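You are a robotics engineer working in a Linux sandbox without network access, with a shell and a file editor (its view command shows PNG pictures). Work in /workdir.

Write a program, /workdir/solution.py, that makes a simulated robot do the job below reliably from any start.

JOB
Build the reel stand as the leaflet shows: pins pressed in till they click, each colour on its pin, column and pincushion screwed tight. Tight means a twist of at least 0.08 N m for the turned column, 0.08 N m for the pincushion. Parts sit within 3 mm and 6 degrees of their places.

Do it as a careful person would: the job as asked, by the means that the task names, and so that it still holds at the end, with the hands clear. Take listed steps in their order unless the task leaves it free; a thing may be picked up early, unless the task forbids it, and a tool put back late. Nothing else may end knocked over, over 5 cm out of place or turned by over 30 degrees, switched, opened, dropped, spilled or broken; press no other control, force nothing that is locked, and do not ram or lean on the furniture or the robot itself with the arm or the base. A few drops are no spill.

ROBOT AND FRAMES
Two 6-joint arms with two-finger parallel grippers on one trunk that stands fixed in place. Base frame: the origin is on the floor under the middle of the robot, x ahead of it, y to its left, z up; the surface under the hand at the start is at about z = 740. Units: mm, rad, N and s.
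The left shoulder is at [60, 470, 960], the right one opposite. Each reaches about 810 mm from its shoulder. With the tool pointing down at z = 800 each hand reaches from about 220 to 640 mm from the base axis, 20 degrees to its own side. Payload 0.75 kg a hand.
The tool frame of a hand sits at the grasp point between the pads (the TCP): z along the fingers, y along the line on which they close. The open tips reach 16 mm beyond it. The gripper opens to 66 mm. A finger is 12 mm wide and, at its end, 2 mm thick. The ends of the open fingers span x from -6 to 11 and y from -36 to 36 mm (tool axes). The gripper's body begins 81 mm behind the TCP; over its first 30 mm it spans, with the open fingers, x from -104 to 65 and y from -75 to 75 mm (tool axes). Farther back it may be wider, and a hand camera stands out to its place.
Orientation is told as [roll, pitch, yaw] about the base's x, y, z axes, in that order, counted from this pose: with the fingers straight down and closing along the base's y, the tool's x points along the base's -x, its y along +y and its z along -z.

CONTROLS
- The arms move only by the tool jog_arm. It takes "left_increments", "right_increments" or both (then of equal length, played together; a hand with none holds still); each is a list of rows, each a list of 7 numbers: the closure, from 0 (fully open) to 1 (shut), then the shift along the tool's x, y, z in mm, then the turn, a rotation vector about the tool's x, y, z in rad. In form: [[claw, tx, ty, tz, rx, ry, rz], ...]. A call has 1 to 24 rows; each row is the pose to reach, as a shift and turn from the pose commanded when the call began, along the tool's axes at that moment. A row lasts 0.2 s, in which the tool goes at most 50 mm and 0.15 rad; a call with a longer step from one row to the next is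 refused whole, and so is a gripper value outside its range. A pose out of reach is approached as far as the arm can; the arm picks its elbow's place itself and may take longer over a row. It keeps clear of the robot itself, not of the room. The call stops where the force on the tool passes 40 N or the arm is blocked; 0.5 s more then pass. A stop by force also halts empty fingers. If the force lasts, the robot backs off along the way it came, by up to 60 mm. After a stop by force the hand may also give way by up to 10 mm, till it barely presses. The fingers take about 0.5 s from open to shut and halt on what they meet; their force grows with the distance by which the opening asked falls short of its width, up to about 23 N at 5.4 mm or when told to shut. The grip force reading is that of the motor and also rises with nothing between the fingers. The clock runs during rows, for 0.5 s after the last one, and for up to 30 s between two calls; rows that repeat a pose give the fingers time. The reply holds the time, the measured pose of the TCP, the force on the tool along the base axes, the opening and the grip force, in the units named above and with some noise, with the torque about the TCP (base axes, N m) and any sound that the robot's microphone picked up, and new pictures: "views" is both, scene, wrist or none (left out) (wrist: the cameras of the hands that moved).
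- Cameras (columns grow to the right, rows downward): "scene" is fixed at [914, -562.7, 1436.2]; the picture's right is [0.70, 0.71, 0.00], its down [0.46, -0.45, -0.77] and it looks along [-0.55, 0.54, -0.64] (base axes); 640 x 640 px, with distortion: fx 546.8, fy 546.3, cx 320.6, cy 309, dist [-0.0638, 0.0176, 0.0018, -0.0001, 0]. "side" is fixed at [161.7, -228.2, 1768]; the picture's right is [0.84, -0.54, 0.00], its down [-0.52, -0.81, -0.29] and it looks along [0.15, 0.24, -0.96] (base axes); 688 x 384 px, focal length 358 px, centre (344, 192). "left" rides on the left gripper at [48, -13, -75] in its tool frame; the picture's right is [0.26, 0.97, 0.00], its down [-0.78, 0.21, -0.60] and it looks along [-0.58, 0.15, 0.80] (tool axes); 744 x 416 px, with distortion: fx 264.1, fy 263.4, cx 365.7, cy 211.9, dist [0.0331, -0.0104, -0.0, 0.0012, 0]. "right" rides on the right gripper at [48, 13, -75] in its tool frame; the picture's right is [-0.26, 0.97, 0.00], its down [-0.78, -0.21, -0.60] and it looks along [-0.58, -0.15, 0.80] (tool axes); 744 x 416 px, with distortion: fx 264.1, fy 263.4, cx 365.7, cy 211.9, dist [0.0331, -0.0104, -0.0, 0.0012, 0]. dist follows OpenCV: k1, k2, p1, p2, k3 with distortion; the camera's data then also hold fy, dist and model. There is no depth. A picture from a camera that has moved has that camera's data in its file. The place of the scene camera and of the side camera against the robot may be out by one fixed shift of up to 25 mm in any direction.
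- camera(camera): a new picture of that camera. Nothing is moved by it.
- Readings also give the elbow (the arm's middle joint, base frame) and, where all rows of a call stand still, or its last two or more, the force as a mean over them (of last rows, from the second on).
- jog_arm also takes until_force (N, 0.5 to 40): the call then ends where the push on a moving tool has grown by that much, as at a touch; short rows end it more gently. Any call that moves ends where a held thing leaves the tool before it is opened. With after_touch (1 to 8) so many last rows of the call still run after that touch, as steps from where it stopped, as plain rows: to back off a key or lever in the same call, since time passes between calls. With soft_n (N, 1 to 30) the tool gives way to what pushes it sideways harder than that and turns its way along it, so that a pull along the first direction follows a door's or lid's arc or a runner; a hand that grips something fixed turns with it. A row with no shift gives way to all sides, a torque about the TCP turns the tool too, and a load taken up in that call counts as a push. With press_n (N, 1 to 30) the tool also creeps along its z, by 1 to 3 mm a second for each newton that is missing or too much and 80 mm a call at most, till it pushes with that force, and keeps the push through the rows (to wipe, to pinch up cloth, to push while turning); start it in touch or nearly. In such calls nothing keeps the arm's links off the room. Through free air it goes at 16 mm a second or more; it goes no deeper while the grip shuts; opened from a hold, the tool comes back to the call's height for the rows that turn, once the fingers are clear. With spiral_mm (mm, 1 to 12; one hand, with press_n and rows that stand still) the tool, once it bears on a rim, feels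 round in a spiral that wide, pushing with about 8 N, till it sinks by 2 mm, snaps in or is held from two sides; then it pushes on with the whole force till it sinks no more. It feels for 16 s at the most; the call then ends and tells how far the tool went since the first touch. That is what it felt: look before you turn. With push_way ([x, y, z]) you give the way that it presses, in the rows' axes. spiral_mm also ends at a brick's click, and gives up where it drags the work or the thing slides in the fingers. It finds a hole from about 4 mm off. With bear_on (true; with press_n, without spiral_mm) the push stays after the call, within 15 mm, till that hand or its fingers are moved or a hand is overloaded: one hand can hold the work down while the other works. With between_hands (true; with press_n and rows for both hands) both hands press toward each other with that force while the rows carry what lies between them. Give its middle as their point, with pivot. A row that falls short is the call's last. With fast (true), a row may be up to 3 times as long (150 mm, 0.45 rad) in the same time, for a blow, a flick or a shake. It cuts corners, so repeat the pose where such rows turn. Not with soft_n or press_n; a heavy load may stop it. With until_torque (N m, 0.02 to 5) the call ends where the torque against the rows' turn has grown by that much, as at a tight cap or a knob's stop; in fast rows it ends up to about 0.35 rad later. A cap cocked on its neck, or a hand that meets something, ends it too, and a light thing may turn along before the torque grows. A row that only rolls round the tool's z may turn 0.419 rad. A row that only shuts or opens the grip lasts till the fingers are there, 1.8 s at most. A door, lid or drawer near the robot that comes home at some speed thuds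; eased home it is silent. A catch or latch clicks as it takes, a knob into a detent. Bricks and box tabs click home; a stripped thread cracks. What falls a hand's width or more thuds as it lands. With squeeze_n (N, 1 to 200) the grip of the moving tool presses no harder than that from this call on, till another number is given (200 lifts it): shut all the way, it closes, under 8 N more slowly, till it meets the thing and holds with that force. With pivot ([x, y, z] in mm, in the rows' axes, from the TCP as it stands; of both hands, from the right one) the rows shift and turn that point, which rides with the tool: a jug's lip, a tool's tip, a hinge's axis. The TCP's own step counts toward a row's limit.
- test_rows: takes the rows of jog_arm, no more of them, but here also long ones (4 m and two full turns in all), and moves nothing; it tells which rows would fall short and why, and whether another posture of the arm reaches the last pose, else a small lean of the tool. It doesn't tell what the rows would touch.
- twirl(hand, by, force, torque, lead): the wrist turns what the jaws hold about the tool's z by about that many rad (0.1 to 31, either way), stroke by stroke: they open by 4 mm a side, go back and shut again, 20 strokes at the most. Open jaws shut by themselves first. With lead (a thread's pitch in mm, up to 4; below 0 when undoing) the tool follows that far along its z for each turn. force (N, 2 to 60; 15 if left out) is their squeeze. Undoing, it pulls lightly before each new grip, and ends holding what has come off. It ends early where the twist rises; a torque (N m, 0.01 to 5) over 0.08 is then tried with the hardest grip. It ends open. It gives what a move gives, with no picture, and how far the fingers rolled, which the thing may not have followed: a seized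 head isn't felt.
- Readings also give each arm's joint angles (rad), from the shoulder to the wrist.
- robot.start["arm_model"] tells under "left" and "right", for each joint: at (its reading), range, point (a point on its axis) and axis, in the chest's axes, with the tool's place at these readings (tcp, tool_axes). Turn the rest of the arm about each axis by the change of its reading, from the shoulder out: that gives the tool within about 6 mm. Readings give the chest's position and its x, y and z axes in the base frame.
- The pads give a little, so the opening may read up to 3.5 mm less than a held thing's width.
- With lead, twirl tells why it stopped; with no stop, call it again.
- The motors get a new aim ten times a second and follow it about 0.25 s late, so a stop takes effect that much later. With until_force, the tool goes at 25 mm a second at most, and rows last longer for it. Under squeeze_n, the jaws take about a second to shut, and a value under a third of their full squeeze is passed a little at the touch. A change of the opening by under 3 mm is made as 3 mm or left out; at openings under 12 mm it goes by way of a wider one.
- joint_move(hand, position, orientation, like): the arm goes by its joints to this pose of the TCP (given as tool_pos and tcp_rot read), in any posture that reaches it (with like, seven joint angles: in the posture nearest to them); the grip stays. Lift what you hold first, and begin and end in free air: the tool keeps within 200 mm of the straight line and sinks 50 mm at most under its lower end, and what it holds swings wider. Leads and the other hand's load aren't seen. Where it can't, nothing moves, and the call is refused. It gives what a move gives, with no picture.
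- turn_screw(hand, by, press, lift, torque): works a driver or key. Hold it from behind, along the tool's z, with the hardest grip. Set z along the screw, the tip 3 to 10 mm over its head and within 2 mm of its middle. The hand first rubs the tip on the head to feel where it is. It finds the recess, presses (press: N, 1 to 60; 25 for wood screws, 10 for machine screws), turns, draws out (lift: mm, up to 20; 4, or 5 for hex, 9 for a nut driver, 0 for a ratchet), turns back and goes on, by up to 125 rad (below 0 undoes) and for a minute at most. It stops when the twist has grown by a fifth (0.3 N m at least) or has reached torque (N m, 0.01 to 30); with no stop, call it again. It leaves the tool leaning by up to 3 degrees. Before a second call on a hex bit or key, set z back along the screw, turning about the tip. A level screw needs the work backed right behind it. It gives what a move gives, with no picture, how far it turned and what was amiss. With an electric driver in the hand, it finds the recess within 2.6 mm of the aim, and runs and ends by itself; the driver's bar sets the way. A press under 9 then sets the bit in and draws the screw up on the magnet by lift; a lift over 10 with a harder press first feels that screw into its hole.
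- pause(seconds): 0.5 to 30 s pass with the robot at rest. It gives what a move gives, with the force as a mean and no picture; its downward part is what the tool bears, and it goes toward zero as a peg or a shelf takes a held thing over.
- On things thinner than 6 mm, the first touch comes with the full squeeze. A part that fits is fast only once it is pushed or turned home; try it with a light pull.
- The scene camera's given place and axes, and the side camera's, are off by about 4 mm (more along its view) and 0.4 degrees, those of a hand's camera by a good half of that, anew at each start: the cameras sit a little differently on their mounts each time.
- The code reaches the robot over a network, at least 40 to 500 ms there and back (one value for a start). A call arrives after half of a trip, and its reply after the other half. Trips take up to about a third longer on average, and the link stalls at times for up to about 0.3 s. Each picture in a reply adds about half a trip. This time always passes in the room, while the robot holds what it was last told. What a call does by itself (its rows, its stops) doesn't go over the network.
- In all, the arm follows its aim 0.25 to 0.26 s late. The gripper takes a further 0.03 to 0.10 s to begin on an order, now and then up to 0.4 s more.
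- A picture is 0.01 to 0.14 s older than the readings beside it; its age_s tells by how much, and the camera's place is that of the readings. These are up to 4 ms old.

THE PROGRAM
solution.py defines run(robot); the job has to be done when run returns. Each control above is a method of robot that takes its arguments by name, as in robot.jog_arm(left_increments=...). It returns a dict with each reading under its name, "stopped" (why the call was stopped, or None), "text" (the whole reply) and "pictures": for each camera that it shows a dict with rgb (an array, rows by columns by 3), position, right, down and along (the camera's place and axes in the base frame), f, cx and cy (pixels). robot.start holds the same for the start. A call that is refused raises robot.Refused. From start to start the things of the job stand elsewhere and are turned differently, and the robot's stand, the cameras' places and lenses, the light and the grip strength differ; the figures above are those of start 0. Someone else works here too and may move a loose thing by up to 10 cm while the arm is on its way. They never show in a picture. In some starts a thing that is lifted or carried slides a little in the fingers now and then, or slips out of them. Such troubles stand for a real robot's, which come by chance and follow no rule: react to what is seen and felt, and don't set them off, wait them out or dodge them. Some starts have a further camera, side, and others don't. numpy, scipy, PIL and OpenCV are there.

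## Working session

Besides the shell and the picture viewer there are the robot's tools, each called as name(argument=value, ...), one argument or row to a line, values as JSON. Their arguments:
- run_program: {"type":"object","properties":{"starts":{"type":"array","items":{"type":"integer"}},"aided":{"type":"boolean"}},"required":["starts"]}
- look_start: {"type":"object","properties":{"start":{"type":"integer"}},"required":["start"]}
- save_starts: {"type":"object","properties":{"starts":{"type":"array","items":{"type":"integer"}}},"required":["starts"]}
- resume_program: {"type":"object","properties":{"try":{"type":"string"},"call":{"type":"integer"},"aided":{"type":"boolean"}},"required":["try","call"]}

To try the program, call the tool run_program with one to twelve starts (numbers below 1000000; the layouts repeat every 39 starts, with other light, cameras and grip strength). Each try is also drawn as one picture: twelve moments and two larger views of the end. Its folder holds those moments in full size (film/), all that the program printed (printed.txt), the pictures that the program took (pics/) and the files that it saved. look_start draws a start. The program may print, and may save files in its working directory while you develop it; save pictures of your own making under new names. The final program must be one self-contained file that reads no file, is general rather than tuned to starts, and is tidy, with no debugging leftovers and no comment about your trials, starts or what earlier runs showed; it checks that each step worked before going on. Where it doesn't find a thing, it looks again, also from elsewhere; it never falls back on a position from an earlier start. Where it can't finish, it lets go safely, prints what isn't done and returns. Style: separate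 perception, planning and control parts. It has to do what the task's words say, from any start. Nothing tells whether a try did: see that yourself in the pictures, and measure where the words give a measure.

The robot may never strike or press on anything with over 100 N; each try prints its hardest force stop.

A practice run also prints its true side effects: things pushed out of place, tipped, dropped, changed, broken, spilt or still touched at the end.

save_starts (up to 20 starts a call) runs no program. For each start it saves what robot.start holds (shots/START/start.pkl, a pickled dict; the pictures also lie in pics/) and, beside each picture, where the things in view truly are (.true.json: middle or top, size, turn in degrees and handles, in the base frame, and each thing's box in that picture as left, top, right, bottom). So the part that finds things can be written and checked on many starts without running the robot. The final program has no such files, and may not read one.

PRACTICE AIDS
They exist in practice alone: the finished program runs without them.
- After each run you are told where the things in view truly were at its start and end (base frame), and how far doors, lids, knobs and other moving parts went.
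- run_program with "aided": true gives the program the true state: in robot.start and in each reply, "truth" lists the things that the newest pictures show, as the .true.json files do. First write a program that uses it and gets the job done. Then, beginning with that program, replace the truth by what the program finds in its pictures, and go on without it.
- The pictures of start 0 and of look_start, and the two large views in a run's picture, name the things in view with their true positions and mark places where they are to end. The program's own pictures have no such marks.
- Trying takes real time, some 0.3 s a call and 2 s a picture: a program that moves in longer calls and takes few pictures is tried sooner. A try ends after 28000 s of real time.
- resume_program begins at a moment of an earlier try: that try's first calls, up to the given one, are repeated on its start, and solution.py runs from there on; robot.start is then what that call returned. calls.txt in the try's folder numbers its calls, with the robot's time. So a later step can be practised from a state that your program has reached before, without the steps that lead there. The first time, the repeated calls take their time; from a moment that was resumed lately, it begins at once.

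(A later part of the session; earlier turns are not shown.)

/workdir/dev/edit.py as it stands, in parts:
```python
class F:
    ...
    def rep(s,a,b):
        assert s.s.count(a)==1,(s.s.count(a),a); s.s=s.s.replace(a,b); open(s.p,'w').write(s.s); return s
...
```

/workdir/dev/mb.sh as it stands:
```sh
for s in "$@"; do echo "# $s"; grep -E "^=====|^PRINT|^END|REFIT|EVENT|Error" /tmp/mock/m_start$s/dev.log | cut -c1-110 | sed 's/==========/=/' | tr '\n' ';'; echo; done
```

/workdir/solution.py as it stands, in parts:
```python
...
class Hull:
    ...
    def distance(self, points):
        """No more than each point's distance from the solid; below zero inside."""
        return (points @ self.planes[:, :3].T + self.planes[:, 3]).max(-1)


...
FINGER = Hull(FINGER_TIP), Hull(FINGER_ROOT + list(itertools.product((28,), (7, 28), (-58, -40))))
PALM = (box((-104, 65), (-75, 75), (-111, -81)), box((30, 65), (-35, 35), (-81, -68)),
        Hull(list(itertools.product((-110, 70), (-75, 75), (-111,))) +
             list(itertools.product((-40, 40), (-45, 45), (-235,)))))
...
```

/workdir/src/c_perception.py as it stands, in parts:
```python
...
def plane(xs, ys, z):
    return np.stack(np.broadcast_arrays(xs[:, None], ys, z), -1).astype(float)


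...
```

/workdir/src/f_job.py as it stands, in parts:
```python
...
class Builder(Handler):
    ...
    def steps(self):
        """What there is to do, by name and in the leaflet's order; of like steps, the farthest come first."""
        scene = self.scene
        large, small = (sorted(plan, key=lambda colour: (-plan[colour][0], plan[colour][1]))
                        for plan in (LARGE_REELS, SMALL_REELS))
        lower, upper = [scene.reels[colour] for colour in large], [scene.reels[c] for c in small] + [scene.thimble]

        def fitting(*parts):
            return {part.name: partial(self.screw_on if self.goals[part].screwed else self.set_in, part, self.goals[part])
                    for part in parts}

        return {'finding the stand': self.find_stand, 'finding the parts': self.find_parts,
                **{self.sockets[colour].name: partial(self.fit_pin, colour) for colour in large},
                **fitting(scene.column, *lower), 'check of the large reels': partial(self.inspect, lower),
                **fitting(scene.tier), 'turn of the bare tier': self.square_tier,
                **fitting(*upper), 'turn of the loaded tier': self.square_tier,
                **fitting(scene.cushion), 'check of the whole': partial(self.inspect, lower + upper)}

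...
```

```bash
cd /workdir; for n in 898 903 1294 2221; do sed -n ${n}p solution.py; done; cat build.sh; cat dev/brief.sh; cat dev/show.sh; (python dev/mock.py 4 pop > /tmp/m4.txt 2>&1 &) ; python dev/mock.py 38 > /tmp/m38.txt 2>&1; sleep 20; tail -5 /tmp/m4.txt /tmp/m38.txt
```

```text
    radius, floor = 6. if part.shiny else max(part.radius, 5), plane(np.arange(-270, 260, 2), np.arange(-600, 600, 2), 0)
    disc, *rings = (np.float32(k / k.sum()) for k in [np.hypot(x, y) < .85 * radius] + (rings if part.shiny else [ring]))
            [hull.distance(folded) for hull in FINGER] + [hull.distance(local[local[:, 2] < -30]) - 4 for hull in PALM] +
            return {part.name: partial(self.screw_on if self.goals[part].screwed else self.set_in, part, self.goals[part])
#!/bin/bash
# build.sh [dev files...]: joins the parts into solution.py
cd /workdir
python - "$@" <<'P'
import sys,glob
s='\n\n'.join(open(f).read() for f in sorted(glob.glob('src/[a-z]_*.py')))
for f in sys.argv[1:]: s+='\n\n'+open(f).read()
open('solution.py','w').write(s)
P
python -c "import ast;ast.parse(open('/workdir/solution.py').read())" && wc -l solution.py
#!/bin/bash
# brief.sh RUN...: the main events
for r in "$@"; do echo "## $r"; grep -E "^=====|^PRINT|>> sink|>> plan_put|!!!|SEEDED|^END|^settle|Error" /workdir/runs/$r/dev.log | sed -E 's/ [0-9.]+s$//; s/ entry.*//; s/>> //' | tr '\n' ';' | sed 's/;=====*/\n=/g'; echo; done
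#!/bin/bash
# show.sh RUN 'from' 'to' : log between two patterns
awk "/$2/{on=1} on{print} on&&/$3/&&!/$2/{exit}" /workdir/runs/$1/dev.log | grep -vE "^  |^Traceback|^$|^CHECK|^support|<run_path>|^>> find pin" | sed -E 's/ [0-9.]+s$//; s/ +/ /g; s/\[ /[/g; s/ \]/]/g; s/-0\.([] ])/0\1/g; s/0\.([] ])/0\1/g' | cut -c1-200tail: option used in invalid context -- 5
```

```bash
cd /workdir; tail -n 4 /tmp/m4.txt; tail -n 4 /tmp/m38.txt; dev/mb.sh 4 38; grep -n "floor = 6\.\|disc, \*rings\|hull.distance(folded)" src/*.py; sed -n 60,200p src/d_planning.py
```

```text
UNDONE [] events left []
{'pin 1': [-45.0, 45.0, 16.0], 'pin 2': [-45.0, -45.0, 16.0], 'pin 3': [45.0, 45.0, 16.0], 'pin 4': [45.0, -45.0, 16.0], 'upper tier': [0.0, 0.0, 92.0], 'pincushion': [0.0, 0.0, 130.0], 'column': [0.0, 0.0, 16.0], 'red reel': [-45.0, 45.0, 25.0], 'yellow reel': [-45.0, -45.0, 25.0], 'green reel': [45.0, 45.0, 25.0], 'blue reel': [45.0, -45.0, 25.0], 'pink reel': [-26.0, 26.0, 97.0], 'purple reel': [-26.0, -26.0, 97.0], 'orange reel': [26.0, -26.0, 97.0], 'thimble': [26.0, 26.0, 97.0]}
UNDONE [] events left []
{'pin 1': [-45.0, 45.0, 16.0], 'pin 2': [-45.0, -45.0, 16.0], 'pin 3': [45.0, -45.0, 16.0], 'pin 4': [45.0, 45.0, 16.0], 'upper tier': [0.0, 0.0, 92.0], 'pincushion': [0.0, 0.0, 130.0], 'column': [0.0, 0.0, 16.0], 'red reel': [-45.0, 45.0, 25.0], 'yellow reel': [-45.0, -45.0, 25.0], 'green reel': [45.0, 45.0, 25.0], 'blue reel': [45.0, -45.0, 25.0], 'pink reel': [-26.0, 26.0, 97.0], 'purple reel': [-26.0, -26.0, 97.0], 'orange reel': [26.0, -26.0, 97.0], 'thimble': [26.0, 26.0, 97.0]}
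# 4
= finding the stand t0 cpu1;= finding the parts t0 cpu2;= pin for the blue reel t32 cpu41;REFIT track_load pin 4 d[0.  0.  1.4] [ 0. -0. -0.] err[ 0.  -0.  -0.1] tilt 0/0 yaw -15/-105;= pin for the green reel t124 cpu55;REFIT track_load pin 3 d[0.  0.  1.6] [ 0. -0. -0.] err[-0. -0.  0.] tilt 0/0 yaw -45/-135;= pin for the yellow reel t218 cpu64;REFIT track_load pin 2 d[0.  0.  1.5] [ 0. -0. -0.] err[ 0.   0.  -0.1] tilt 0/0 yaw -45/-135;= pin for the red reel t313 cpu77;= column t376 cpu83;= blue reel t673 cpu100;EVENT pop;= pin for the blue reel t743 cpu114;= green reel t757 cpu115;= yellow reel t789 cpu122;= red reel t821 cpu130;= check of the large reels t857 cpu136;= upper tier t884 cpu137;= turn of the bare tier t939 cpu145;= orange reel t939 cpu145;= purple reel t969 cpu153;= pink reel t1001 cpu161;= thimble t1032 cpu171;= turn of the loaded tier t1068 cpu179;= pincushion t1068 cpu179;= check of the whole t1366 cpu213;= taking the hands away t1380 cpu217;PRINT UNDONE [] events left [];END cpu 216.720214967 t 1385.000000000114;
# 38
= finding the stand t0 cpu1;= finding the parts t0 cpu2;= pin for the blue reel t31 cpu40;REFIT track_load pin 3 d[0.  0.  1.5] [ 0. -0. -0.] err[-0. -0. -0.] tilt 0/0 yaw -15/-105;= pin for the green reel t124 cpu55;= pin for the yellow reel t177 cpu62;= pin for the red reel t237 cpu71;= column t290 cpu77;= blue reel t577 cpu96;= green reel t654 cpu109;= yellow reel t689 cpu115;= red reel t723 cpu124;= check of the large reels t757 cpu132;= upper tier t777 cpu134;= turn of the bare tier t822 cpu140;= orange reel t822 cpu140;= purple reel t851 cpu149;= pink reel t884 cpu157;= thimble t920 cpu166;= turn of the loaded tier t1001 cpu181;= pincushion t1001 cpu181;= check of the whole t1282 cpu211;= taking the hands away t1296 cpu216;PRINT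 UNDONE [] events left [];END cpu 215.763957852 t 1300.8000000001025;
src/c_perception.py:471:    radius, floor = 6. if part.shiny else max(part.radius, 5), plane(np.arange(-270, 260, 2), np.arange(-600, 600, 2), 0)
src/c_perception.py:476:    disc, *rings = (np.float32(k / k.sum()) for k in [np.hypot(x, y) < .85 * radius] + (rings if part.shiny else [ring]))
src/d_planning.py:119:            [hull.distance(folded) for hull in FINGER] + [hull.distance(local[local[:, 2] < -30]) - 4 for hull in PALM] +
    zero leans the fingers along the azimuth and takes the camera down."""
    return np.array([[spin(azimuth) @ pose(rot((0, -pitch, 0)) @ DOWN) @ shift(*-point) for azimuth in AZIMUTHS]
                     for pitch in PITCHES])


PINCHES = tool_poses(PAD)


def opening_for(part):
    return min(part.grip_width + 2 * FINGER_GAP, FULL_OPENING)


def aligned(T, axis):
    """T swung about its origin till its z lies along the axis."""
    return pose(swing(T[:3, 2], axis) @ T[:3, :3], T[:3, 3])


def nearest_equal(part, T, reference):
    """Of the poses that look the same as T for this part, the one nearest to the reference."""
    if part.two_way and T[:3, 2] @ reference[:3, 2] < 0:
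        T = part.flipped(T)
    return T if part.keyed else pose(aligned(reference, T[:3, 2])[:3, :3], T[:3, 3])


def levelled(part, T):
    """T turned about the part's axis so that its y is level, if that makes no difference to the part."""
    across = np.cross(UP, T[:3, 2])
    if part.keyed or norm(across) < .05:
        return T
    return pose(np.c_[np.cross(unit(across), T[:3, 2]), unit(across), T[:3, 2]], T[:3, 3])


def off_the_floor(tools, opening):
    """The tool poses, raised where the fingertips would touch the mat or the table."""
    tips = np.vstack([np.add(FINGER_TIP[:4], (0, opening / 2, 0)) * (1, side, 1) for side in (1, -1)])
    tips = tips @ np.swapaxes(tools[..., :3, :3], -1, -2) + tools[..., None, :3, 3]
    tools = tools.copy()
    tools[..., 2, 3] += np.maximum((floor_at(tips) + 1.5 - tips[..., 2]).max(-1), 0)
    return tools


def envelope(part, T):
    """A prism round the part at the pose T."""
    a = np.arange(8) * np.pi / 4
    return Hull(carry(T, [(1.06 * part.radius * np.cos(b), 1.06 * part.radius * np.sin(b), z)
                          for b in a for z in (0, part.height)]))


def clearance(tools, opening, points, load=None):
    """For each tool pose, how far the hand and its load stay from the points and the floor."""
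    room = np.empty(len(tools))
    outline = [np.add(hull.corners, (0, opening / 2, 0)) * (1, side, 1) for hull in FINGER for side in (1, -1)]
    outline = np.vstack(outline + ([load.corners] if load else []))
    for i, T in enumerate(tools):
        local = carry(inv(T), points)
        near = local[norm(local) < 190]
        folded = np.c_[near[:, 0], np.abs(near[:, 1]) - opening / 2, near[:, 2]]
        slim, bulky = carry(T, outline), carry(T, PALM_OUTLINE)
        room[i] = np.concatenate(
            [hull.distance(folded) for hull in FINGER] + [hull.distance(local[local[:, 2] < -30]) - 4 for hull in PALM] +
            [slim[:, 2] - floor_at(slim) + 4, bulky[:, 2] - floor_at(bulky, 20) - 4] +
            ([load.distance(near)] if load else [])).min()
    return room


def surface(bodies):
    """Points on all of the bodies that stand out above the mat."""
    return np.vstack([carry(body.T, body.skin) for body in bodies])


class Station:
    """What it costs each arm to hold a part at a place, by pitch and azimuth of the grip; or, for a part
    that is in the hand already, by azimuth alone. With leeway, more awkward grips are put up with."""

    def __init__(self, part, place, arms, points, leeway=0., in_hand=None):
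        self.part, self.place, self.arms, self.points, self.leeway = part, place, arms, points, leeway
        if in_hand is None:
            self.tools = off_the_floor(place.let_go @ shift(z=part.grip_height) @ PINCHES, opening_for(part))
        else:
            self.tools = place.let_go @ np.array([[spin(a) for a in ([0] if part.keyed else AZIMUTHS)]]) @ inv(in_hand)
        stages = (self.tools, self.tools @ shift(z=-BACK_OFF), shift(z=place.depth + HEADROOM) @ self.tools)
        camera_side, across, along = np.moveaxis(self.tools[..., 2, :3], -1, 0)
        self.joints = np.array([[arm.calibration.joints(T) for T in stages] for arm in arms])
        self.cost = (strain(self.joints, leeway).max(1) + 1.2 * np.arccos(np.clip(-along, -1, 1)) ** 2 +
                     20 * across ** 2 + 3 * np.maximum(camera_side + .1, 0) ** 2)
        self.cost[:, np.maximum(np.abs(across) - .4, along + .35) > leeway / 2] = np.inf
        self.arcs, self.checked = np.zeros(self.cost.shape), False

    def check(self):
        """Adds the cost of coming close to things, which takes longer to find."""
        opening, usable, self.checked = opening_for(self.part), np.isfinite(self.cost).any(0), True
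        points = np.vstack([self.points[norm(self.points - self.place.T[:3, 3]) < 270],
                            carry(self.place.let_go, self.part.skin)])
        room, least = np.where(usable, np.inf, -1.), 2 - 5 * self.leeway
        for back in (0, 30):
            usable = room > least
            room[usable] = np.minimum(room[usable], clearance(self.tools[usable] @ shift(z=-back), opening, points))
        self.cost = self.cost + np.where(room > least, np.maximum(1 - (room - 2) / 4.5, 0) ** 2, np.inf)
        for arm, q, cost in zip(self.arms, self.joints[:, 0], self.cost):
            usable = np.isfinite(cost)
            gaps = np.array([platform_gap(arm, posture) for posture in q[usable]])
            cost[usable] += np.where(gaps > -20 * self.leeway, np.maximum(1 - gaps / 10, 0) ** 2, np.inf)
            cost += misgiving(arm, q)
        if self.place.screwed:
            self.weigh_strokes()
        return self

    def weigh_strokes(self):
        """Lets each grip cost what the best clockwise stroke from it does."""
        q, worst, options = self.joints[:, 0], self.cost, []
        smooth = np.abs(q - np.roll(q, 1, 2)).max(-1) < .7
        for steps in range(1, 17):
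            onward = np.where(np.roll(smooth, steps - 1, 2), np.roll(self.cost, steps, 2), np.inf)
            worst = np.maximum(worst, onward)
            options.append(worst + 10 / steps)
        self.cost, self.arcs = np.min(options, axis=0), (np.argmin(options, axis=0) + 1) * AZIMUTHS[1]

    @property
    def holds(self):
        """The least cost for each way of holding the part that makes a difference to it."""
        return self.cost if self.part.keyed else self.cost.min(2, keepdims=True)

    def best(self):
        index = np.unravel_index(self.cost.argmin(), self.cost.shape)
        return Hold(self.cost[index], self.arms[index[0]], self.tools[index[1:]], self.arcs[index])


def plan_hop(part, start, goal, relays, arms, points, leeway):
    """The first hop of the cheapest route for the part to its goal: directly or by way of relays."""
    ends_up = [part.T, part.flipped(part.T)] if part.two_way else [part.T]
    starts = [Place(start.holder, inv(start.holder.T) @ levelled(part, T), start.entry) for T in ends_up]
    stations = [Station(part, place, arms, points, leeway) for place in [goal] + starts + relays]
    while True:
        holds = np.array([station.holds.ravel() for station in stations])
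        hops = np.array([(holds + row).min(1) for row in holds]) + HOP_COST
        to_goal, onward = shortest_path(hops, indices=0, return_predecessors=True)
        route = [1 + to_goal[1:1 + len(starts)].argmin()]
        if not np.isfinite(to_goal[route[0]]):
            return Hop(np.inf, None, None, None, None)
        while route[-1]:
            route.append(onward[route[-1]])
```

```bash
cd /workdir; sed -n 466,482p src/c_perception.py; cat dev/edit.py
```

```text
def colour_spots(part, pictures, others, count):
    """The places on the table that stand out by the part's main colour, as (score, spot), the best first.
    A shiny part stands out only by what looks upward."""
    standing = [part.height - 1] if part.shiny else np.array([.25, .5, .75]) * min(part.height, 80)
    layers = [standing] + ([[part.radius + 2]] if part.can_lie else [])
    radius, floor = 6. if part.shiny else max(part.radius, 5), plane(np.arange(-270, 260, 2), np.arange(-600, 600, 2), 0)
    floor[..., 2] = floor_at(floor)
    x, y = np.mgrid[-45:46, -45:46] * 2
    ring = np.abs(np.hypot(x, y) - 1.3 * radius - 16) < 5
    rings = [ring & (a * x + b * y > np.abs(b * x + a * y)) for a, b in ((1, 0), (-1, 0), (0, 1), (0, -1))]
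    disc, *rings = (np.float32(k / k.sum()) for k in [np.hypot(x, y) < .85 * radius] + (rings if part.shiny else [ring]))
    total, weights = np.zeros((2, len(layers)) + floor.shape[:2])
    for picture in pictures:
        depth, match = colour_match(part, picture, others)
        for i, heights in enumerate(layers):
            gain = shown = 0
            for height in heights:
class F:
    def __init__(s,n): s.p='/workdir/src/'+n if '/' not in n else n; s.s=open(s.p).read()
    def rep(s,a,b):
        assert s.s.count(a)==1,(s.s.count(a),a); s.s=s.s.replace(a,b); open(s.p,'w').write(s.s); return s
    def between(s,a,b,new):
        i=s.s.index(a); j=s.s.index(b,i+1) if b else len(s.s); s.s=s.s[:i]+new+s.s[j:]; open(s.p,'w').write(s.s); return s
```

```bash
cd /workdir; python - <<'P'
exec(open('dev/edit.py').read())
F('c_perception.py').rep("""    radius, floor = 6. if part.shiny else max(part.radius, 5), plane(np.arange(-270, 260, 2), np.arange(-600, 600, 2), 0)
""","""    radius = 6. if part.shiny else max(part.radius, 5)
    floor = plane(np.arange(-270, 260, 2), np.arange(-600, 600, 2), 0)
""").rep("""    disc, *rings = (np.float32(k / k.sum()) for k in [np.hypot(x, y) < .85 * radius] + (rings if part.shiny else [ring]))
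""","""    kernels = [np.hypot(x, y) < .85 * radius] + (rings if part.shiny else [ring])
    disc, *rings = (np.float32(kernel / kernel.sum()) for kernel in kernels)
""")
F('d_planning.py').rep("""            [hull.distance(folded) for hull in FINGER] + [hull.distance(local[local[:, 2] < -30]) - 4 for hull in PALM] +
""","""            [hull.distance(folded) for hull in FINGER] +
            [hull.distance(local[local[:, 2] < -30]) - 4 for hull in PALM] +
""")
F('f_job.py').rep("""            return {part.name: partial(self.screw_on if self.goals[part].screwed else self.set_in, part, self.goals[part])
                    for part in parts}
""","""            return {part.name: partial(self.screw_on if goals[part].screwed else self.set_in, part, goals[part])
                    for part in parts}
""").rep("""        scene = self.scene
        large, small = (sorted""","""        scene, goals = self.scene, self.goals
        large, small = (sorted""")
P
./build.sh; python dev/names.py; cp solution.py v/plain_ctx9.py; ./build.sh dev/hook.py; ls STOP 2>/dev/null
```

```text
2272 solution.py
unused ['run']
unused methods/attrs []
unknown attrs ['BASE_PLAY', 'CELL', 'LASTING', 'LOCAL', 'TIER_PLAY', 'arc', 'arm', 'seen_at']
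long lines []
2427 solution.py
```

run_program(
  starts=[199,216,233,200,212,221,202,203,197,215,207,198],
  aided=true,
)

```text
start 199: the program ran to its end; ended at 1571 s after 596 calls; force stops 0; side effects: none; picture: runs/021_start199/film.png
truly, at the start (base frame, mm): large reel middle [404.0, 144.0, 767.0], turned -42.0 degrees; large reel middle [323.0, 125.0, 764.0], turned 46.0 degrees; large reel middle [349.0, -140.0, 767.0], turned 164.0 degrees; large reel middle [380.0, 205.0, 767.0], turned -59.0 degrees; small reel middle [483.0, -307.0, 760.0], turned 1.0 degrees; small reel middle [348.0, -317.0, 760.0], turned 159.0 degrees; small reel middle [458.0, -250.0, 760.0], turned 167.0 degrees; upper tier middle [371.0, -432.0, 765.0], turned 88.0 degrees; silver thimble middle [513.0, -241.0, 757.0], turned 142.0 degrees; reel pin middle [593.0, 225.0, 774.0], turned -90.0 degrees; reel pin middle [593.0, 170.0, 774.0], turned -90.0 degrees; reel pin middle [593.0, 115.0, 774.0], turned -90.0 degrees; reel pin middle [593.0, 60.0, 774.0], turned -90.0 degrees; turned column middle [598.0, -230.0, 807.0], turned -90.0 degrees; pincushion middle [409.0, -54.0, 766.0], turned -146.0 degrees; stand parts board middle [498.0, -90.0, 749.0], turned -90.0 degrees
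truly, at the end (base frame, mm): large reel middle [497.0, -46.0, 793.0], turned 65.0 degrees; large reel middle [497.0, -136.0, 793.0], turned 22.0 degrees; large reel middle [587.0, -135.0, 793.0], turned -151.0 degrees; large reel middle [587.0, -45.0, 793.0], turned 21.0 degrees; small reel middle [516.0, -65.0, 858.0], turned 101.0 degrees; small reel middle [517.0, -117.0, 858.0], turned -78.0 degrees; small reel middle [568.0, -117.0, 858.0], turned -154.0 degrees; upper tier middle [542.0, -91.0, 857.0], turned -90.0 degrees; silver thimble middle [568.0, -65.0, 855.0], turned 115.0 degrees; reel pin middle [497.0, -136.0, 791.0], turned -75.0 degrees; reel pin middle [587.0, -46.0, 790.0], turned -119.0 degrees; reel pin middle [497.0, -46.0, 791.0], turned -105.0 degrees; turned column middle [542.0, -91.0, 824.0], turned -30.0 degrees; pincushion middle [542.0, -91.0, 896.0], turned -179.0 degrees
upper tier: the right arm was stopped: stopped in row 7 (right hand): the held thing left the tool; the commanded pose is now the measured one
The reel stand is built.

start 216: the program ran to its end; ended at 1496 s after 492 calls; force stops 0; side effects: none; picture: runs/021_start216/film.png
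truly, at the start (base frame, mm): large reel middle [447.0, 9.0, 767.0], turned 91.0 degrees; large reel middle [220.0, 101.0, 764.0], turned 105.0 degrees; large reel middle [352.0, 7.0, 767.0], turned 96.0 degrees; large reel middle [280.0, 29.0, 767.0], turned 153.0 degrees; small reel middle [350.0, -530.0, 760.0], turned -70.0 degrees; small reel middle [303.0, -446.0, 760.0], turned -74.0 degrees; small reel middle [358.0, -338.0, 760.0], turned -52.0 degrees; upper tier middle [485.0, -420.0, 765.0], turned -104.0 degrees; silver thimble middle [295.0, -343.0, 757.0], turned 2.0 degrees; reel pin middle [493.0, 125.0, 774.0], turned -90.0 degrees; reel pin middle [493.0, 70.0, 774.0], turned -90.0 degrees; reel pin middle [493.0, 15.0, 774.0], turned -90.0 degrees; reel pin middle [493.0, -40.0, 774.0], turned -90.0 degrees; turned column middle [498.0, -330.0, 807.0], turned -90.0 degrees; pincushion middle [317.0, -97.0, 766.0], turned 136.0 degrees; stand foot middle [443.0, -190.0, 760.0], turned -90.0 degrees
truly, at the end (base frame, mm): large reel middle [397.0, -145.0, 793.0], turned 92.0 degrees; large reel middle [397.0, -235.0, 793.0], turned -83.0 degrees; large reel middle [487.0, -236.0, 793.0], turned 65.0 degrees; large reel middle [488.0, -146.0, 793.0], turned 123.0 degrees; small reel middle [417.0, -164.0, 858.0], turned 17.0 degrees; small reel middle [416.0, -215.0, 858.0], turned -26.0 degrees; small reel middle [468.0, -217.0, 858.0], turned -69.0 degrees; upper tier middle [443.0, -191.0, 857.0], turned -92.0 degrees; silver thimble middle [469.0, -166.0, 855.0], turned 12.0 degrees; reel pin middle [398.0, -145.0, 791.0], turned -28.0 degrees; reel pin middle [397.0, -235.0, 790.0], turned 164.0 degrees; reel pin middle [488.0,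 -146.0, 791.0], turned -21.0 degrees; reel pin middle [488.0, -236.0, 791.0], turned -137.0 degrees; turned column middle [443.0, -191.0, 824.0], turned 60.0 degrees; pincushion middle [443.0, -191.0, 896.0], turned 121.0 degrees; stand parts board middle [398.0, -190.0, 749.0], turned -90.0 degrees
turn of the bare tier: the upper tier does not stay at its turn
The reel stand is built.

start 233: the program ran to its end; ended at 1500 s after 567 calls; force stops 0; side effects: none; picture: runs/021_start233/film.png
truly, at the start (base frame, mm): large reel middle [438.0, 259.0, 767.0], turned 117.0 degrees; large reel middle [394.0, -151.0, 767.0], turned -78.0 degrees; large reel middle [497.0, 136.0, 767.0], turned 48.0 degrees; large reel middle [280.0, 219.0, 765.0], turned 93.0 degrees; small reel middle [515.0, -373.0, 760.0], turned -31.0 degrees; small reel middle [267.0, -354.0, 751.0], turned -81.0 degrees; small reel middle [334.0, -132.0, 760.0], turned -162.0 degrees; upper tier middle [462.0, -250.0, 765.0], turned -10.0 degrees; silver thimble middle [270.0, -98.0, 748.0], turned 88.0 degrees; reel pin middle [543.0, 275.0, 774.0], turned -90.0 degrees; reel pin middle [543.0, 220.0, 774.0], turned -90.0 degrees; reel pin middle [543.0, 165.0, 774.0], turned -90.0 degrees; reel pin middle [543.0, 110.0, 774.0], turned -90.0 degrees; turned column middle [548.0, -180.0, 807.0], turned -90.0 degrees; pincushion middle [371.0, 30.0, 766.0], turned 47.0 degrees; stand parts board middle [448.0, -40.0, 749.0], turned -90.0 degrees
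truly, at the end (base frame, mm): large reel middle [447.0, 4.0, 793.0], turned 159.0 degrees; large reel middle [447.0, -85.0, 793.0], turned -78.0 degrees; large reel middle [537.0, -86.0, 793.0], turned 23.0 degrees; large reel middle [537.0, 4.0, 793.0], turned -132.0 degrees; small reel middle [467.0, -15.0, 858.0], turned 34.0 degrees; small reel middle [467.0, -67.0, 858.0], turned -38.0 degrees; small reel middle [518.0, -67.0, 858.0], turned -156.0 degrees; upper tier middle [493.0, -41.0, 857.0], turned -90.0 degrees; silver thimble middle [518.0, -15.0, 855.0], turned 164.0 degrees; reel pin middle [538.0, 4.0, 790.0], turned -45.0 degrees; turned column middle [492.0, -40.0, 824.0], turned -46.0 degrees; pincushion middle [492.0, -40.0, 896.0], turned -19.0 degrees; teal stitched napkin middle [636.0, 552.0, 741.0], its own corners [[768.0, 430.0, 741.0], [759.0, 674.0, 742.0], [513.0, 668.0, 741.0], [521.0, 424.0, 743.0]], 100% lying open
The reel stand is built.

start 200: the program ran to its end; ended at 1812 s after 675 calls; force stops 0; side effects: none; picture: runs/021_start200/film.png
truly, at the start (base frame, mm): large reel middle [393.0, 298.0, 765.0], turned -146.0 degrees; large reel middle [502.0, 118.0, 767.0], turned -12.0 degrees; large reel middle [504.0, 184.0, 767.0], turned -91.0 degrees; large reel middle [291.0, 140.0, 767.0], turned -154.0 degrees; small reel middle [274.0, -342.0, 756.0], turned -111.0 degrees; small reel middle [595.0, -348.0, 760.0], turned 176.0 degrees; small reel middle [310.0, -278.0, 760.0], turned 178.0 degrees; upper tier middle [434.0, -343.0, 765.0], turned 6.0 degrees; silver thimble middle [264.0, -178.0, 749.0], turned 84.0 degrees; reel pin middle [543.0, 225.0, 774.0], turned -90.0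 degrees; reel pin middle [543.0, 170.0, 774.0], turned -90.0 degrees; reel pin middle [543.0, 115.0, 774.0], turned -90.0 degrees; reel pin middle [543.0, 60.0, 774.0], turned -90.0 degrees; turned column middle [548.0, -230.0, 807.0], turned -90.0 degrees; pincushion middle [456.0, 40.0, 766.0], turned 165.0 degrees; stand parts board middle [448.0, -90.0, 749.0], turned -90.0 degrees
truly, at the end (base frame, mm): large reel middle [448.0, -46.0, 793.0], turned 82.0 degrees; large reel middle [447.0, -136.0, 793.0], turned 96.0 degrees; large reel middle [537.0, -136.0, 793.0], turned -158.0 degrees; large reel middle [538.0, -46.0, 793.0], turned 159.0 degrees; small reel middle [466.0, -65.0, 858.0], turned 160.0 degrees; small reel middle [466.0, -117.0, 858.0], turned -158.0 degrees; small reel middle [518.0, -117.0, 858.0], turned -112.0 degrees; upper tier middle [492.0, -91.0, 857.0], turned -90.0 degrees; silver thimble middle [518.0, -66.0, 855.0], turned -134.0 degrees; reel pin middle [537.0, -46.0, 791.0], turned -172.0 degrees; reel pin middle [447.0, -136.0, 791.0], turned -109.0 degrees; turned column middle [492.0, -91.0, 824.0], turned 60.0 degrees; pincushion middle [492.0, -91.0, 896.0], turned 133.0 degrees; teal stitched napkin middle [636.0, 502.0, 741.0], its own corners [[768.0, 381.0, 741.0], [759.0, 625.0, 742.0], [512.0, 618.0, 741.0], [521.0, 375.0, 743.0]], 100% lying open; stand parts board middle [448.0, -90.0, 749.0], turned -90.0 degrees
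yellow reel: the yellow reel is not where it was
check of the whole: the thimble has left its place
thimble: no grip brings the thimble to its place
check of the whole: the thimble has left its place
thimble: the thimble is not where it was
check of the whole: the thimble has left its place
thimble: no grip brings the thimble to its place
check of the whole: the thimble has left its place
thimble: no grip brings the thimble to its place
Not done: thimble, check of the whole

start 212: the program ran to its end; ended at 1614 s after 625 calls; force stops 0; side effects: none; picture: runs/021_start212/film.png
truly, at the start (base frame, mm): large reel middle [332.0, 143.0, 767.0], turned 95.0 degrees; large reel middle [431.0, 123.0, 767.0], turned 97.0 degrees; large reel middle [493.0, -70.0, 767.0], turned -114.0 degrees; large reel middle [278.0, 34.0, 765.0], turned -130.0 degrees; small reel middle [467.0, -564.0, 760.0], turned -118.0 degrees; small reel middle [563.0, -517.0, 760.0], turned 74.0 degrees; small reel middle [306.0, -152.0, 760.0], turned 169.0 degrees; upper tier middle [447.0, -454.0, 765.0], turned 116.0 degrees; silver thimble middle [623.0, -348.0, 749.0], turned -90.0 degrees; reel pin middle [543.0, 125.0, 774.0], turned -90.0 degrees; reel pin middle [543.0, 70.0, 774.0], turned -90.0 degrees; reel pin middle [543.0, 15.0, 774.0], turned -90.0 degrees; reel pin middle [543.0, -40.0, 774.0], turned -90.0 degrees; turned column middle [548.0, -330.0, 807.0], turned -90.0 degrees; pincushion middle [342.0, -214.0, 766.0], turned 126.0 degrees; stand parts board middle [448.0, -190.0, 749.0], turned -90.0 degrees
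truly, at the end (base frame, mm): large reel middle [447.0, -146.0, 793.0], turned 35.0 degrees; large reel middle [448.0, -235.0, 793.0], turned -9.0 degrees; large reel middle [538.0, -236.0, 793.0], turned -115.0 degrees; large reel middle [538.0, -146.0, 793.0], turned 78.0 degrees; small reel middle [468.0, -163.0, 858.0], turned -152.0 degrees; small reel middle [465.0, -215.0, 858.0], turned 95.0 degrees; small reel middle [517.0, -218.0, 858.0], turned 123.0 degrees; upper tier middle [493.0, -191.0, 857.0], turned -93.0 degrees; silver thimble middle [521.0, -167.0, 855.0], turned 134.0 degrees; reel pin middle [447.0, -146.0, 791.0], turned -77.0 degrees; reel pin middle [447.0, -236.0, 791.0], turned 165.0 degrees; reel pin middle [537.0, -146.0, 791.0], turned -137.0 degrees; reel pin middle [537.0, -236.0, 791.0], turned -137.0 degrees; turned column middle [492.0, -191.0, 824.0], turned 52.0 degrees; pincushion middle [492.0, -191.0, 896.0], turned 8.0 degrees; stand parts board middle [448.0, -190.0, 749.0], turned -90.0 degrees
turn of the bare tier: the upper tier does not stay at its turn
pincushion: the pincushion is not where it was
The reel stand is built.

start 221: the program ran to its end; ended at 1620 s after 598 calls; force stops 0; side effects: none; picture: runs/021_start221/film.png
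truly, at the start (base frame, mm): large reel middle [388.0, 237.0, 767.0], turned -90.0 degrees; large reel middle [374.0, 5.0, 767.0], turned -22.0 degrees; large reel middle [342.0, 137.0, 767.0], turned 38.0 degrees; large reel middle [455.0, 279.0, 767.0], turned -33.0 degrees; small reel middle [466.0, -490.0, 751.0], turned -173.0 degrees; small reel middle [485.0, -313.0, 760.0], turned -117.0 degrees; small reel middle [427.0, -143.0, 760.0], turned 93.0 degrees; upper tier middle [396.0, -349.0, 765.0], turned -169.0 degrees; silver thimble middle [348.0, -149.0, 757.0], turned -172.0 degrees; reel pin middle [593.0, 225.0, 774.0], turned -90.0 degrees; reel pin middle [593.0, 170.0, 774.0], turned -90.0 degrees; reel pin middle [593.0, 115.0, 774.0], turned -90.0 degrees; reel pin middle [593.0, 60.0, 774.0], turned -90.0 degrees; turned column middle [598.0, -230.0, 807.0], turned -90.0 degrees; pincushion middle [420.0, -83.0, 766.0], turned -111.0 degrees; stand parts board middle [498.0, -90.0, 749.0], turned -90.0 degrees
truly, at the end (base frame, mm): large reel middle [497.0, -46.0, 793.0], turned 0.0 degrees; large reel middle [496.0, -136.0, 793.0], turned -37.0 degrees; large reel middle [587.0, -135.0, 793.0], turned 23.0 degrees; large reel middle [586.0, -46.0, 793.0], turned 46.0 degrees; small reel middle [515.0, -64.0, 858.0], turned -173.0 degrees; small reel middle [516.0, -116.0, 858.0], turned -135.0 degrees; small reel middle [567.0, -116.0, 858.0], turned 7.0 degrees; upper tier middle [541.0, -91.0, 857.0], turned -90.0 degrees; silver thimble middle [566.0, -65.0, 855.0], turned 96.0 degrees; reel pin middle [497.0, -46.0, 791.0], turned -25.0 degrees; reel pin middle [497.0, -136.0, 791.0], turned -80.0 degrees; reel pin middle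 [587.0, -46.0, 791.0], turned -165.0 degrees; turned column middle [542.0, -91.0, 824.0], turned -61.0 degrees; pincushion middle [542.0, -91.0, 896.0], turned -142.0 degrees
The reel stand is built.

start 202: the program ran to its end; ended at 1976 s after 651 calls; force stops 0; side effects: none; picture: runs/021_start202/film.png
truly, at the start (base frame, mm): large reel middle [307.0, 165.0, 767.0], turned 58.0 degrees; large reel middle [506.0, 298.0, 765.0], turned 45.0 degrees; large reel middle [294.0, -31.0, 767.0], turned 6.0 degrees; large reel middle [308.0, 253.0, 767.0], turned -102.0 degrees; small reel middle [402.0, -330.0, 760.0], turned 77.0 degrees; small reel middle [599.0, -392.0, 760.0], turned 47.0 degrees; small reel middle [268.0, -187.0, 751.0], turned -98.0 degrees; upper tier middle [403.0, -480.0, 764.0], turned 28.0 degrees; silver thimble middle [377.0, 124.0, 757.0], turned 128.0 degrees; reel pin middle [543.0, 225.0, 774.0], turned -90.0 degrees; reel pin middle [543.0, 170.0, 774.0], turned -90.0 degrees; reel pin middle [543.0, 115.0, 774.0], turned -90.0 degrees; reel pin middle [543.0, 60.0, 774.0], turned -90.0 degrees; turned column middle [548.0, -230.0, 807.0], turned -90.0 degrees; pincushion middle [423.0, 49.0, 766.0], turned -108.0 degrees; stand parts board middle [448.0, -90.0, 749.0], turned -90.0 degrees
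truly, at the end (base frame, mm): large reel middle [447.0, -47.0, 793.0], turned -22.0 degrees; large reel middle [446.0, -136.0, 793.0], turned -103.0 degrees; large reel middle [537.0, -136.0, 793.0], turned -99.0 degrees; large reel middle [537.0, -46.0, 793.0], turned -23.0 degrees; small reel middle [467.0, -66.0, 858.0], turned -24.0 degrees; small reel middle [466.0, -117.0, 858.0], turned 76.0 degrees; small reel middle [518.0, -118.0, 858.0], turned -12.0 degrees; upper tier middle [492.0, -92.0, 857.0], turned -91.0 degrees; silver thimble middle [519.0, -66.0, 855.0], turned 96.0 degrees; reel pin middle [537.0, -46.0, 791.0], turned -137.0 degrees; turned column middle [492.0, -91.0, 824.0], turned 30.0 degrees; pincushion middle [492.0, -91.0, 896.0], turned 57.0 degrees; teal stitched napkin middle [636.0, 502.0, 741.0], its own corners [[768.0, 380.0, 741.0], [759.0, 624.0, 742.0], [513.0, 618.0, 741.0], [521.0, 374.0, 743.0]], 100% lying open; stand parts board middle [448.0, -91.0, 749.0], turned -90.0 degrees
check of the whole: the thimble has left its place
check of the whole: the thimble has left its place
thimble: the thimble is nowhere to be seen
thimble: no grip brings the thimble to its place
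thimble: the thimble is nowhere to be seen
thimble: the thimble is not where it was
thimble: the thimble is nowhere to be seen
thimble: the thimble is nowhere to be seen
Not done: thimble, check of the whole

start 203: the program ran to its end; ended at 1347 s after 509 calls; force stops 0; side effects: none; picture: runs/021_start203/film.png
truly, at the start (base frame, mm): large reel middle [387.0, 357.0, 767.0], turned -14.0 degrees; large reel middle [294.0, 277.0, 767.0], turned 149.0 degrees; large reel middle [291.0, 4.0, 767.0], turned -113.0 degrees; large reel middle [494.0, 350.0, 767.0], turned 146.0 degrees; small reel middle [297.0, -263.0, 760.0], turned 143.0 degrees; small reel middle [333.0, -210.0, 760.0], turned 119.0 degrees; small reel middle [268.0, -192.0, 751.0], turned -74.0 degrees; upper tier middle [582.0, -314.0, 765.0], turned 117.0 degrees; silver thimble middle [499.0, -171.0, 757.0], turned 20.0 degrees; reel pin middle [543.0, 325.0, 774.0], turned -90.0 degrees; reel pin middle [543.0, 270.0, 774.0], turned -90.0 degrees; reel pin middle [543.0, 215.0, 774.0], turned -90.0 degrees; reel pin middle [543.0, 160.0, 774.0], turned -90.0 degrees; turned column middle [548.0, -130.0, 807.0], turned -90.0 degrees; pincushion middle [372.0, 161.0, 766.0], turned -84.0 degrees; stand parts board middle [448.0, 10.0, 749.0], turned -90.0 degrees
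truly, at the end (base frame, mm): large reel middle [447.0, 56.0, 793.0], turned 65.0 degrees; large reel middle [447.0, -35.0, 793.0], turned -128.0 degrees; large reel middle [538.0, -35.0, 793.0], turned 156.0 degrees; large reel middle [538.0, 55.0, 793.0], turned 56.0 degrees; small reel middle [467.0, 35.0, 858.0], turned 55.0 degrees; small reel middle [468.0, -16.0, 858.0], turned 21.0 degrees; small reel middle [519.0, -16.0, 858.0], turned -53.0 degrees; upper tier middle [493.0, 10.0, 857.0], turned -90.0 degrees; silver thimble middle [520.0, 35.0, 855.0], turned -37.0 degrees; reel pin middle [448.0, 56.0, 791.0], turned -120.0 degrees; reel pin middle [538.0, 55.0, 791.0], turned -151.0 degrees; reel pin middle [538.0, -35.0, 790.0], turned -58.0 degrees; turned column middle [493.0, 10.0, 824.0], turned 0.0 degrees; pincushion middle [493.0, 10.0, 896.0], turned -80.0 degrees; teal stitched napkin middle [636.0, 602.0, 741.0], its own corners [[768.0, 480.0, 741.0], [759.0, 724.0, 742.0], [513.0, 718.0, 741.0], [521.0, 474.0, 743.0]], 100% lying open
The reel stand is built.

start 197: the program ran to its end; ended at 1415 s after 521 calls; force stops 0; side effects: none; picture: runs/021_start197/film.png
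truly, at the start (base frame, mm): large reel middle [307.0, 113.0, 767.0], turned 16.0 degrees; large reel middle [362.0, -1.0, 767.0], turned -102.0 degrees; large reel middle [461.0, 173.0, 767.0], turned 162.0 degrees; large reel middle [440.0, 77.0, 767.0], turned -153.0 degrees; small reel middle [622.0, -382.0, 756.0], turned -63.0 degrees; small reel middle [487.0, -558.0, 760.0], turned 30.0 degrees; small reel middle [314.0, -183.0, 760.0], turned 169.0 degrees; upper tier middle [386.0, -559.0, 765.0], turned -14.0 degrees; silver thimble middle [309.0, -248.0, 757.0], turned 88.0 degrees; reel pin middle [543.0, 125.0, 774.0], turned -90.0 degrees; reel pin middle [543.0, 70.0, 774.0], turned -90.0 degrees; reel pin middle [543.0, 15.0, 774.0], turned -90.0 degrees; reel pin middle [543.0, -40.0, 774.0], turned -90.0 degrees; turned column middle [548.0, -330.0, 807.0], turned -90.0 degrees; pincushion middle [364.0, -120.0, 766.0], turned 54.0 degrees; stand parts board middle [448.0, -190.0, 749.0], turned -90.0 degrees
truly, at the end (base frame, mm): large reel middle [448.0, -145.0, 793.0], turned -21.0 degrees; large reel middle [448.0, -236.0, 793.0], turned -135.0 degrees; large reel middle [538.0, -235.0, 793.0], turned 160.0 degrees; large reel middle [537.0, -145.0, 793.0], turned -172.0 degrees; small reel middle [622.0, -382.0, 756.0], turned -63.0 degrees; small reel middle [459.0, -190.0, 855.0], turned 24.0 degrees; small reel middle [517.0, -217.0, 858.0], turned 121.0 degrees; upper tier middle [493.0, -191.0, 857.0], turned 88.0 degrees; silver thimble middle [309.0, -248.0, 757.0], turned 88.0 degrees; reel pin middle [448.0, -146.0, 791.0], turned -49.0 degrees; reel pin middle [538.0, -146.0, 791.0], turned -167.0 degrees; turned column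 middle [493.0, -191.0, 824.0], turned 59.0 degrees; pincushion middle [364.0, -120.0, 766.0], turned 54.0 degrees; stand parts board middle [448.0, -190.0, 749.0], turned -90.0 degrees; stand foot middle [493.0, -191.0, 760.0], turned -90.0 degrees; teal stitched napkin middle [636.0, 402.0, 741.0], its own corners [[768.0, 280.0, 741.0], [759.0, 524.0, 742.0], [513.0, 518.0, 741.0], [521.0, 274.0, 743.0]], 100% lying open
blue reel: the blue reel is not where it was
turn of the bare tier: the upper tier does not stay at its turn
purple reel: the purple reel is not where it was
purple reel: the purple reel is not where it was
purple reel: the purple reel is not where it was
purple reel: the purple reel has not gone down
purple reel: the purple reel is not where it was
purple reel: the purple reel is not where it was
purple reel: the purple reel is nowhere to be seen
purple reel: the purple reel is nowhere to be seen
Not done: purple reel, pink reel, thimble, turn of the loaded tier, pincushion, check of the whole

start 215: the program ran to its end; ended at 1683 s after 543 calls; force stops 0; side effects: none; picture: runs/021_start215/film.png
truly, at the start (base frame, mm): large reel middle [278.0, 105.0, 767.0], turned 43.0 degrees; large reel middle [373.0, 128.0, 767.0], turned -141.0 degrees; large reel middle [276.0, -151.0, 767.0], turned 121.0 degrees; large reel middle [326.0, 197.0, 767.0], turned 70.0 degrees; small reel middle [423.0, -374.0, 760.0], turned -28.0 degrees; small reel middle [350.0, -439.0, 760.0], turned -11.0 degrees; small reel middle [281.0, -228.0, 760.0], turned -128.0 degrees; upper tier middle [488.0, -495.0, 765.0], turned 9.0 degrees; silver thimble middle [451.0, 1.0, 757.0], turned -43.0 degrees; reel pin middle [493.0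, 175.0, 774.0], turned -90.0 degrees; reel pin middle [493.0, 120.0, 774.0], turned -90.0 degrees; reel pin middle [493.0, 65.0, 774.0], turned -90.0 degrees; reel pin middle [493.0, 10.0, 774.0], turned -90.0 degrees; turned column middle [498.0, -280.0, 807.0], turned -90.0 degrees; pincushion middle [319.0, -63.0, 766.0], turned 88.0 degrees; stand parts board middle [398.0, -140.0, 749.0], turned -90.0 degrees
truly, at the end (base frame, mm): large reel middle [397.0, -96.0, 793.0], turned 23.0 degrees; large reel middle [398.0, -186.0, 793.0], turned 142.0 degrees; large reel middle [487.0, -187.0, 793.0], turned 121.0 degrees; large reel middle [488.0, -96.0, 793.0], turned 141.0 degrees; small reel middle [418.0, -115.0, 858.0], turned -43.0 degrees; small reel middle [417.0, -166.0, 858.0], turned 21.0 degrees; small reel middle [469.0, -167.0, 858.0], turned -173.0 degrees; upper tier middle [443.0, -141.0, 857.0], turned -91.0 degrees; silver thimble middle [470.0, -115.0, 855.0], turned -72.0 degrees; reel pin middle [398.0, -186.0, 791.0], turned -78.0 degrees; reel pin middle [488.0, -96.0, 790.0], turned -163.0 degrees; reel pin middle [488.0, -186.0, 791.0], turned -135.0 degrees; turned column middle [443.0, -141.0, 824.0], turned 61.0 degrees; pincushion middle [443.0, -141.0, 896.0], turned 66.0 degrees; teal stitched napkin middle [586.0, 452.0, 741.0], its own corners [[718.0, 330.0, 741.0], [709.0, 574.0, 742.0], [463.0, 568.0, 741.0], [471.0, 324.0, 743.0]], 100% lying open; stand parts board middle [398.0, -140.0, 749.0], turned -90.0 degrees
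The reel stand is built.

start 207: the program ran to its end; ended at 1641 s after 571 calls; force stops 0; side effects: none; picture: runs/021_start207/film.png
truly, at the start (base frame, mm): large reel middle [436.0, 181.0, 767.0], turned -174.0 degrees; large reel middle [388.0, 322.0, 767.0], turned 78.0 degrees; large reel middle [286.0, 353.0, 764.0], turned 64.0 degrees; large reel middle [272.0, 247.0, 767.0], turned 90.0 degrees; small reel middle [399.0, -350.0, 760.0], turned -165.0 degrees; small reel middle [387.0, -286.0, 760.0], turned -78.0 degrees; small reel middle [282.0, 63.0, 760.0], turned 109.0 degrees; upper tier middle [544.0, -348.0, 765.0], turned -78.0 degrees; silver thimble middle [269.0, 117.0, 757.0], turned -88.0 degrees; reel pin middle [493.0, 275.0, 774.0], turned -90.0 degrees; reel pin middle [493.0, 220.0, 774.0], turned -90.0 degrees; reel pin middle [493.0, 165.0, 774.0], turned -90.0 degrees; reel pin middle [493.0, 110.0, 774.0], turned -90.0 degrees; turned column middle [498.0, -180.0, 807.0], turned -90.0 degrees; pincushion middle [335.0, 128.0, 766.0], turned -175.0 degrees; stand parts board middle [398.0, -40.0, 749.0], turned -90.0 degrees
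truly, at the end (base frame, mm): large reel middle [398.0, 4.0, 793.0], turned 176.0 degrees; large reel middle [397.0, -85.0, 793.0], turned -157.0 degrees; large reel middle [487.0, -85.0, 793.0], turned -81.0 degrees; large reel middle [488.0, 5.0, 793.0], turned -157.0 degrees; small reel middle [418.0, -14.0, 858.0], turned -158.0 degrees; small reel middle [417.0, -66.0, 858.0], turned -78.0 degrees; small reel middle [468.0, -66.0, 858.0], turned 110.0 degrees; upper tier middle [443.0, -41.0, 857.0], turned -91.0 degrees; silver thimble middle [470.0, -14.0, 855.0], turned -150.0 degrees; reel pin middle [398.0, 5.0, 791.0], turned -147.0 degrees; reel pin middle [398.0, -85.0, 791.0], turned -165.0 degrees; reel pin middle [488.0, 5.0, 790.0], turned -60.0 degrees; reel pin middle [488.0, -85.0, 790.0], turned -179.0 degrees; turned column middle [443.0, -40.0, 824.0], turned -16.0 degrees; pincushion middle [443.0, -40.0, 896.0], turned 105.0 degrees; teal stitched napkin middle [586.0, 552.0, 741.0], its own corners [[718.0, 430.0, 741.0], [709.0, 674.0, 742.0], [463.0, 668.0, 741.0], [471.0, 424.0, 743.0]], 100% lying open
yellow reel: the yellow reel is not where it was
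check of the whole: the thimble has left its place
thimble: no grip brings the thimble to its place
The reel stand is built.

start 198: the program ran to its end; ended at 1606 s after 600 calls; force stops 0; side effects: none; picture: runs/021_start198/film.png
truly, at the start (base frame, mm): large reel middle [401.0, 274.0, 767.0], turned -43.0 degrees; large reel middle [375.0, 179.0, 767.0], turned -95.0 degrees; large reel middle [490.0, 64.0, 767.0], turned 2.0 degrees; large reel middle [290.0, 265.0, 767.0], turned -63.0 degrees; small reel middle [435.0, -296.0, 760.0], turned -36.0 degrees; small reel middle [274.0, -402.0, 756.0], turned 88.0 degrees; small reel middle [265.0, -154.0, 751.0], turned -98.0 degrees; upper tier middle [362.0, -413.0, 765.0], turned 8.0 degrees; silver thimble middle [315.0, 20.0, 757.0], turned -19.0 degrees; reel pin middle [543.0, 225.0, 774.0], turned -90.0 degrees; reel pin middle [543.0, 170.0, 774.0], turned -90.0 degrees; reel pin middle [543.0, 115.0, 774.0], turned -90.0 degrees; reel pin middle [543.0, 60.0, 774.0], turned -90.0 degrees; turned column middle [548.0, -230.0, 807.0], turned -90.0 degrees; pincushion middle [376.0, -63.0, 766.0], turned 177.0 degrees; stand parts board middle [448.0, -90.0, 749.0], turned -90.0 degrees
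truly, at the end (base frame, mm): large reel middle [448.0, -46.0, 793.0], turned 8.0 degrees; large reel middle [447.0, -136.0, 793.0], turned -5.0 degrees; large reel middle [538.0, -136.0, 793.0], turned -30.0 degrees; large reel middle [538.0, -46.0, 793.0], turned 25.0 degrees; small reel middle [467.0, -65.0, 858.0], turned -127.0 degrees; small reel middle [467.0, -116.0, 858.0], turned -23.0 degrees; small reel middle [518.0, -117.0, 858.0], turned -21.0 degrees; upper tier middle [492.0, -91.0, 857.0], turned -90.0 degrees; silver thimble middle [519.0, -65.0, 855.0], turned -64.0 degrees; reel pin middle [448.0, -46.0, 790.0], turned -74.0 degrees; reel pin middle [447.0, -136.0, 791.0], turned -136.0 degrees; reel pin middle [537.0, -46.0, 791.0], turned -142.0 degrees; turned column middle [492.0, -91.0, 824.0], turned 45.0 degrees; pincushion middle [492.0, -91.0, 896.0], turned 159.0 degrees; teal stitched napkin middle [636.0, 502.0, 741.0], its own corners [[768.0, 381.0, 741.0], [759.0, 625.0, 742.0], [512.0, 618.0, 741.0], [521.0, 375.0, 743.0]], 100% lying open; stand parts board middle [448.0, -90.0, 749.0], turned -90.0 degrees
blue reel: the blue reel is not where it was
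turn of the bare tier: the upper tier does not stay at its turn
check of the whole: the thimble has left its place
thimble: the thimble is not where it was
The reel stand is built.
```

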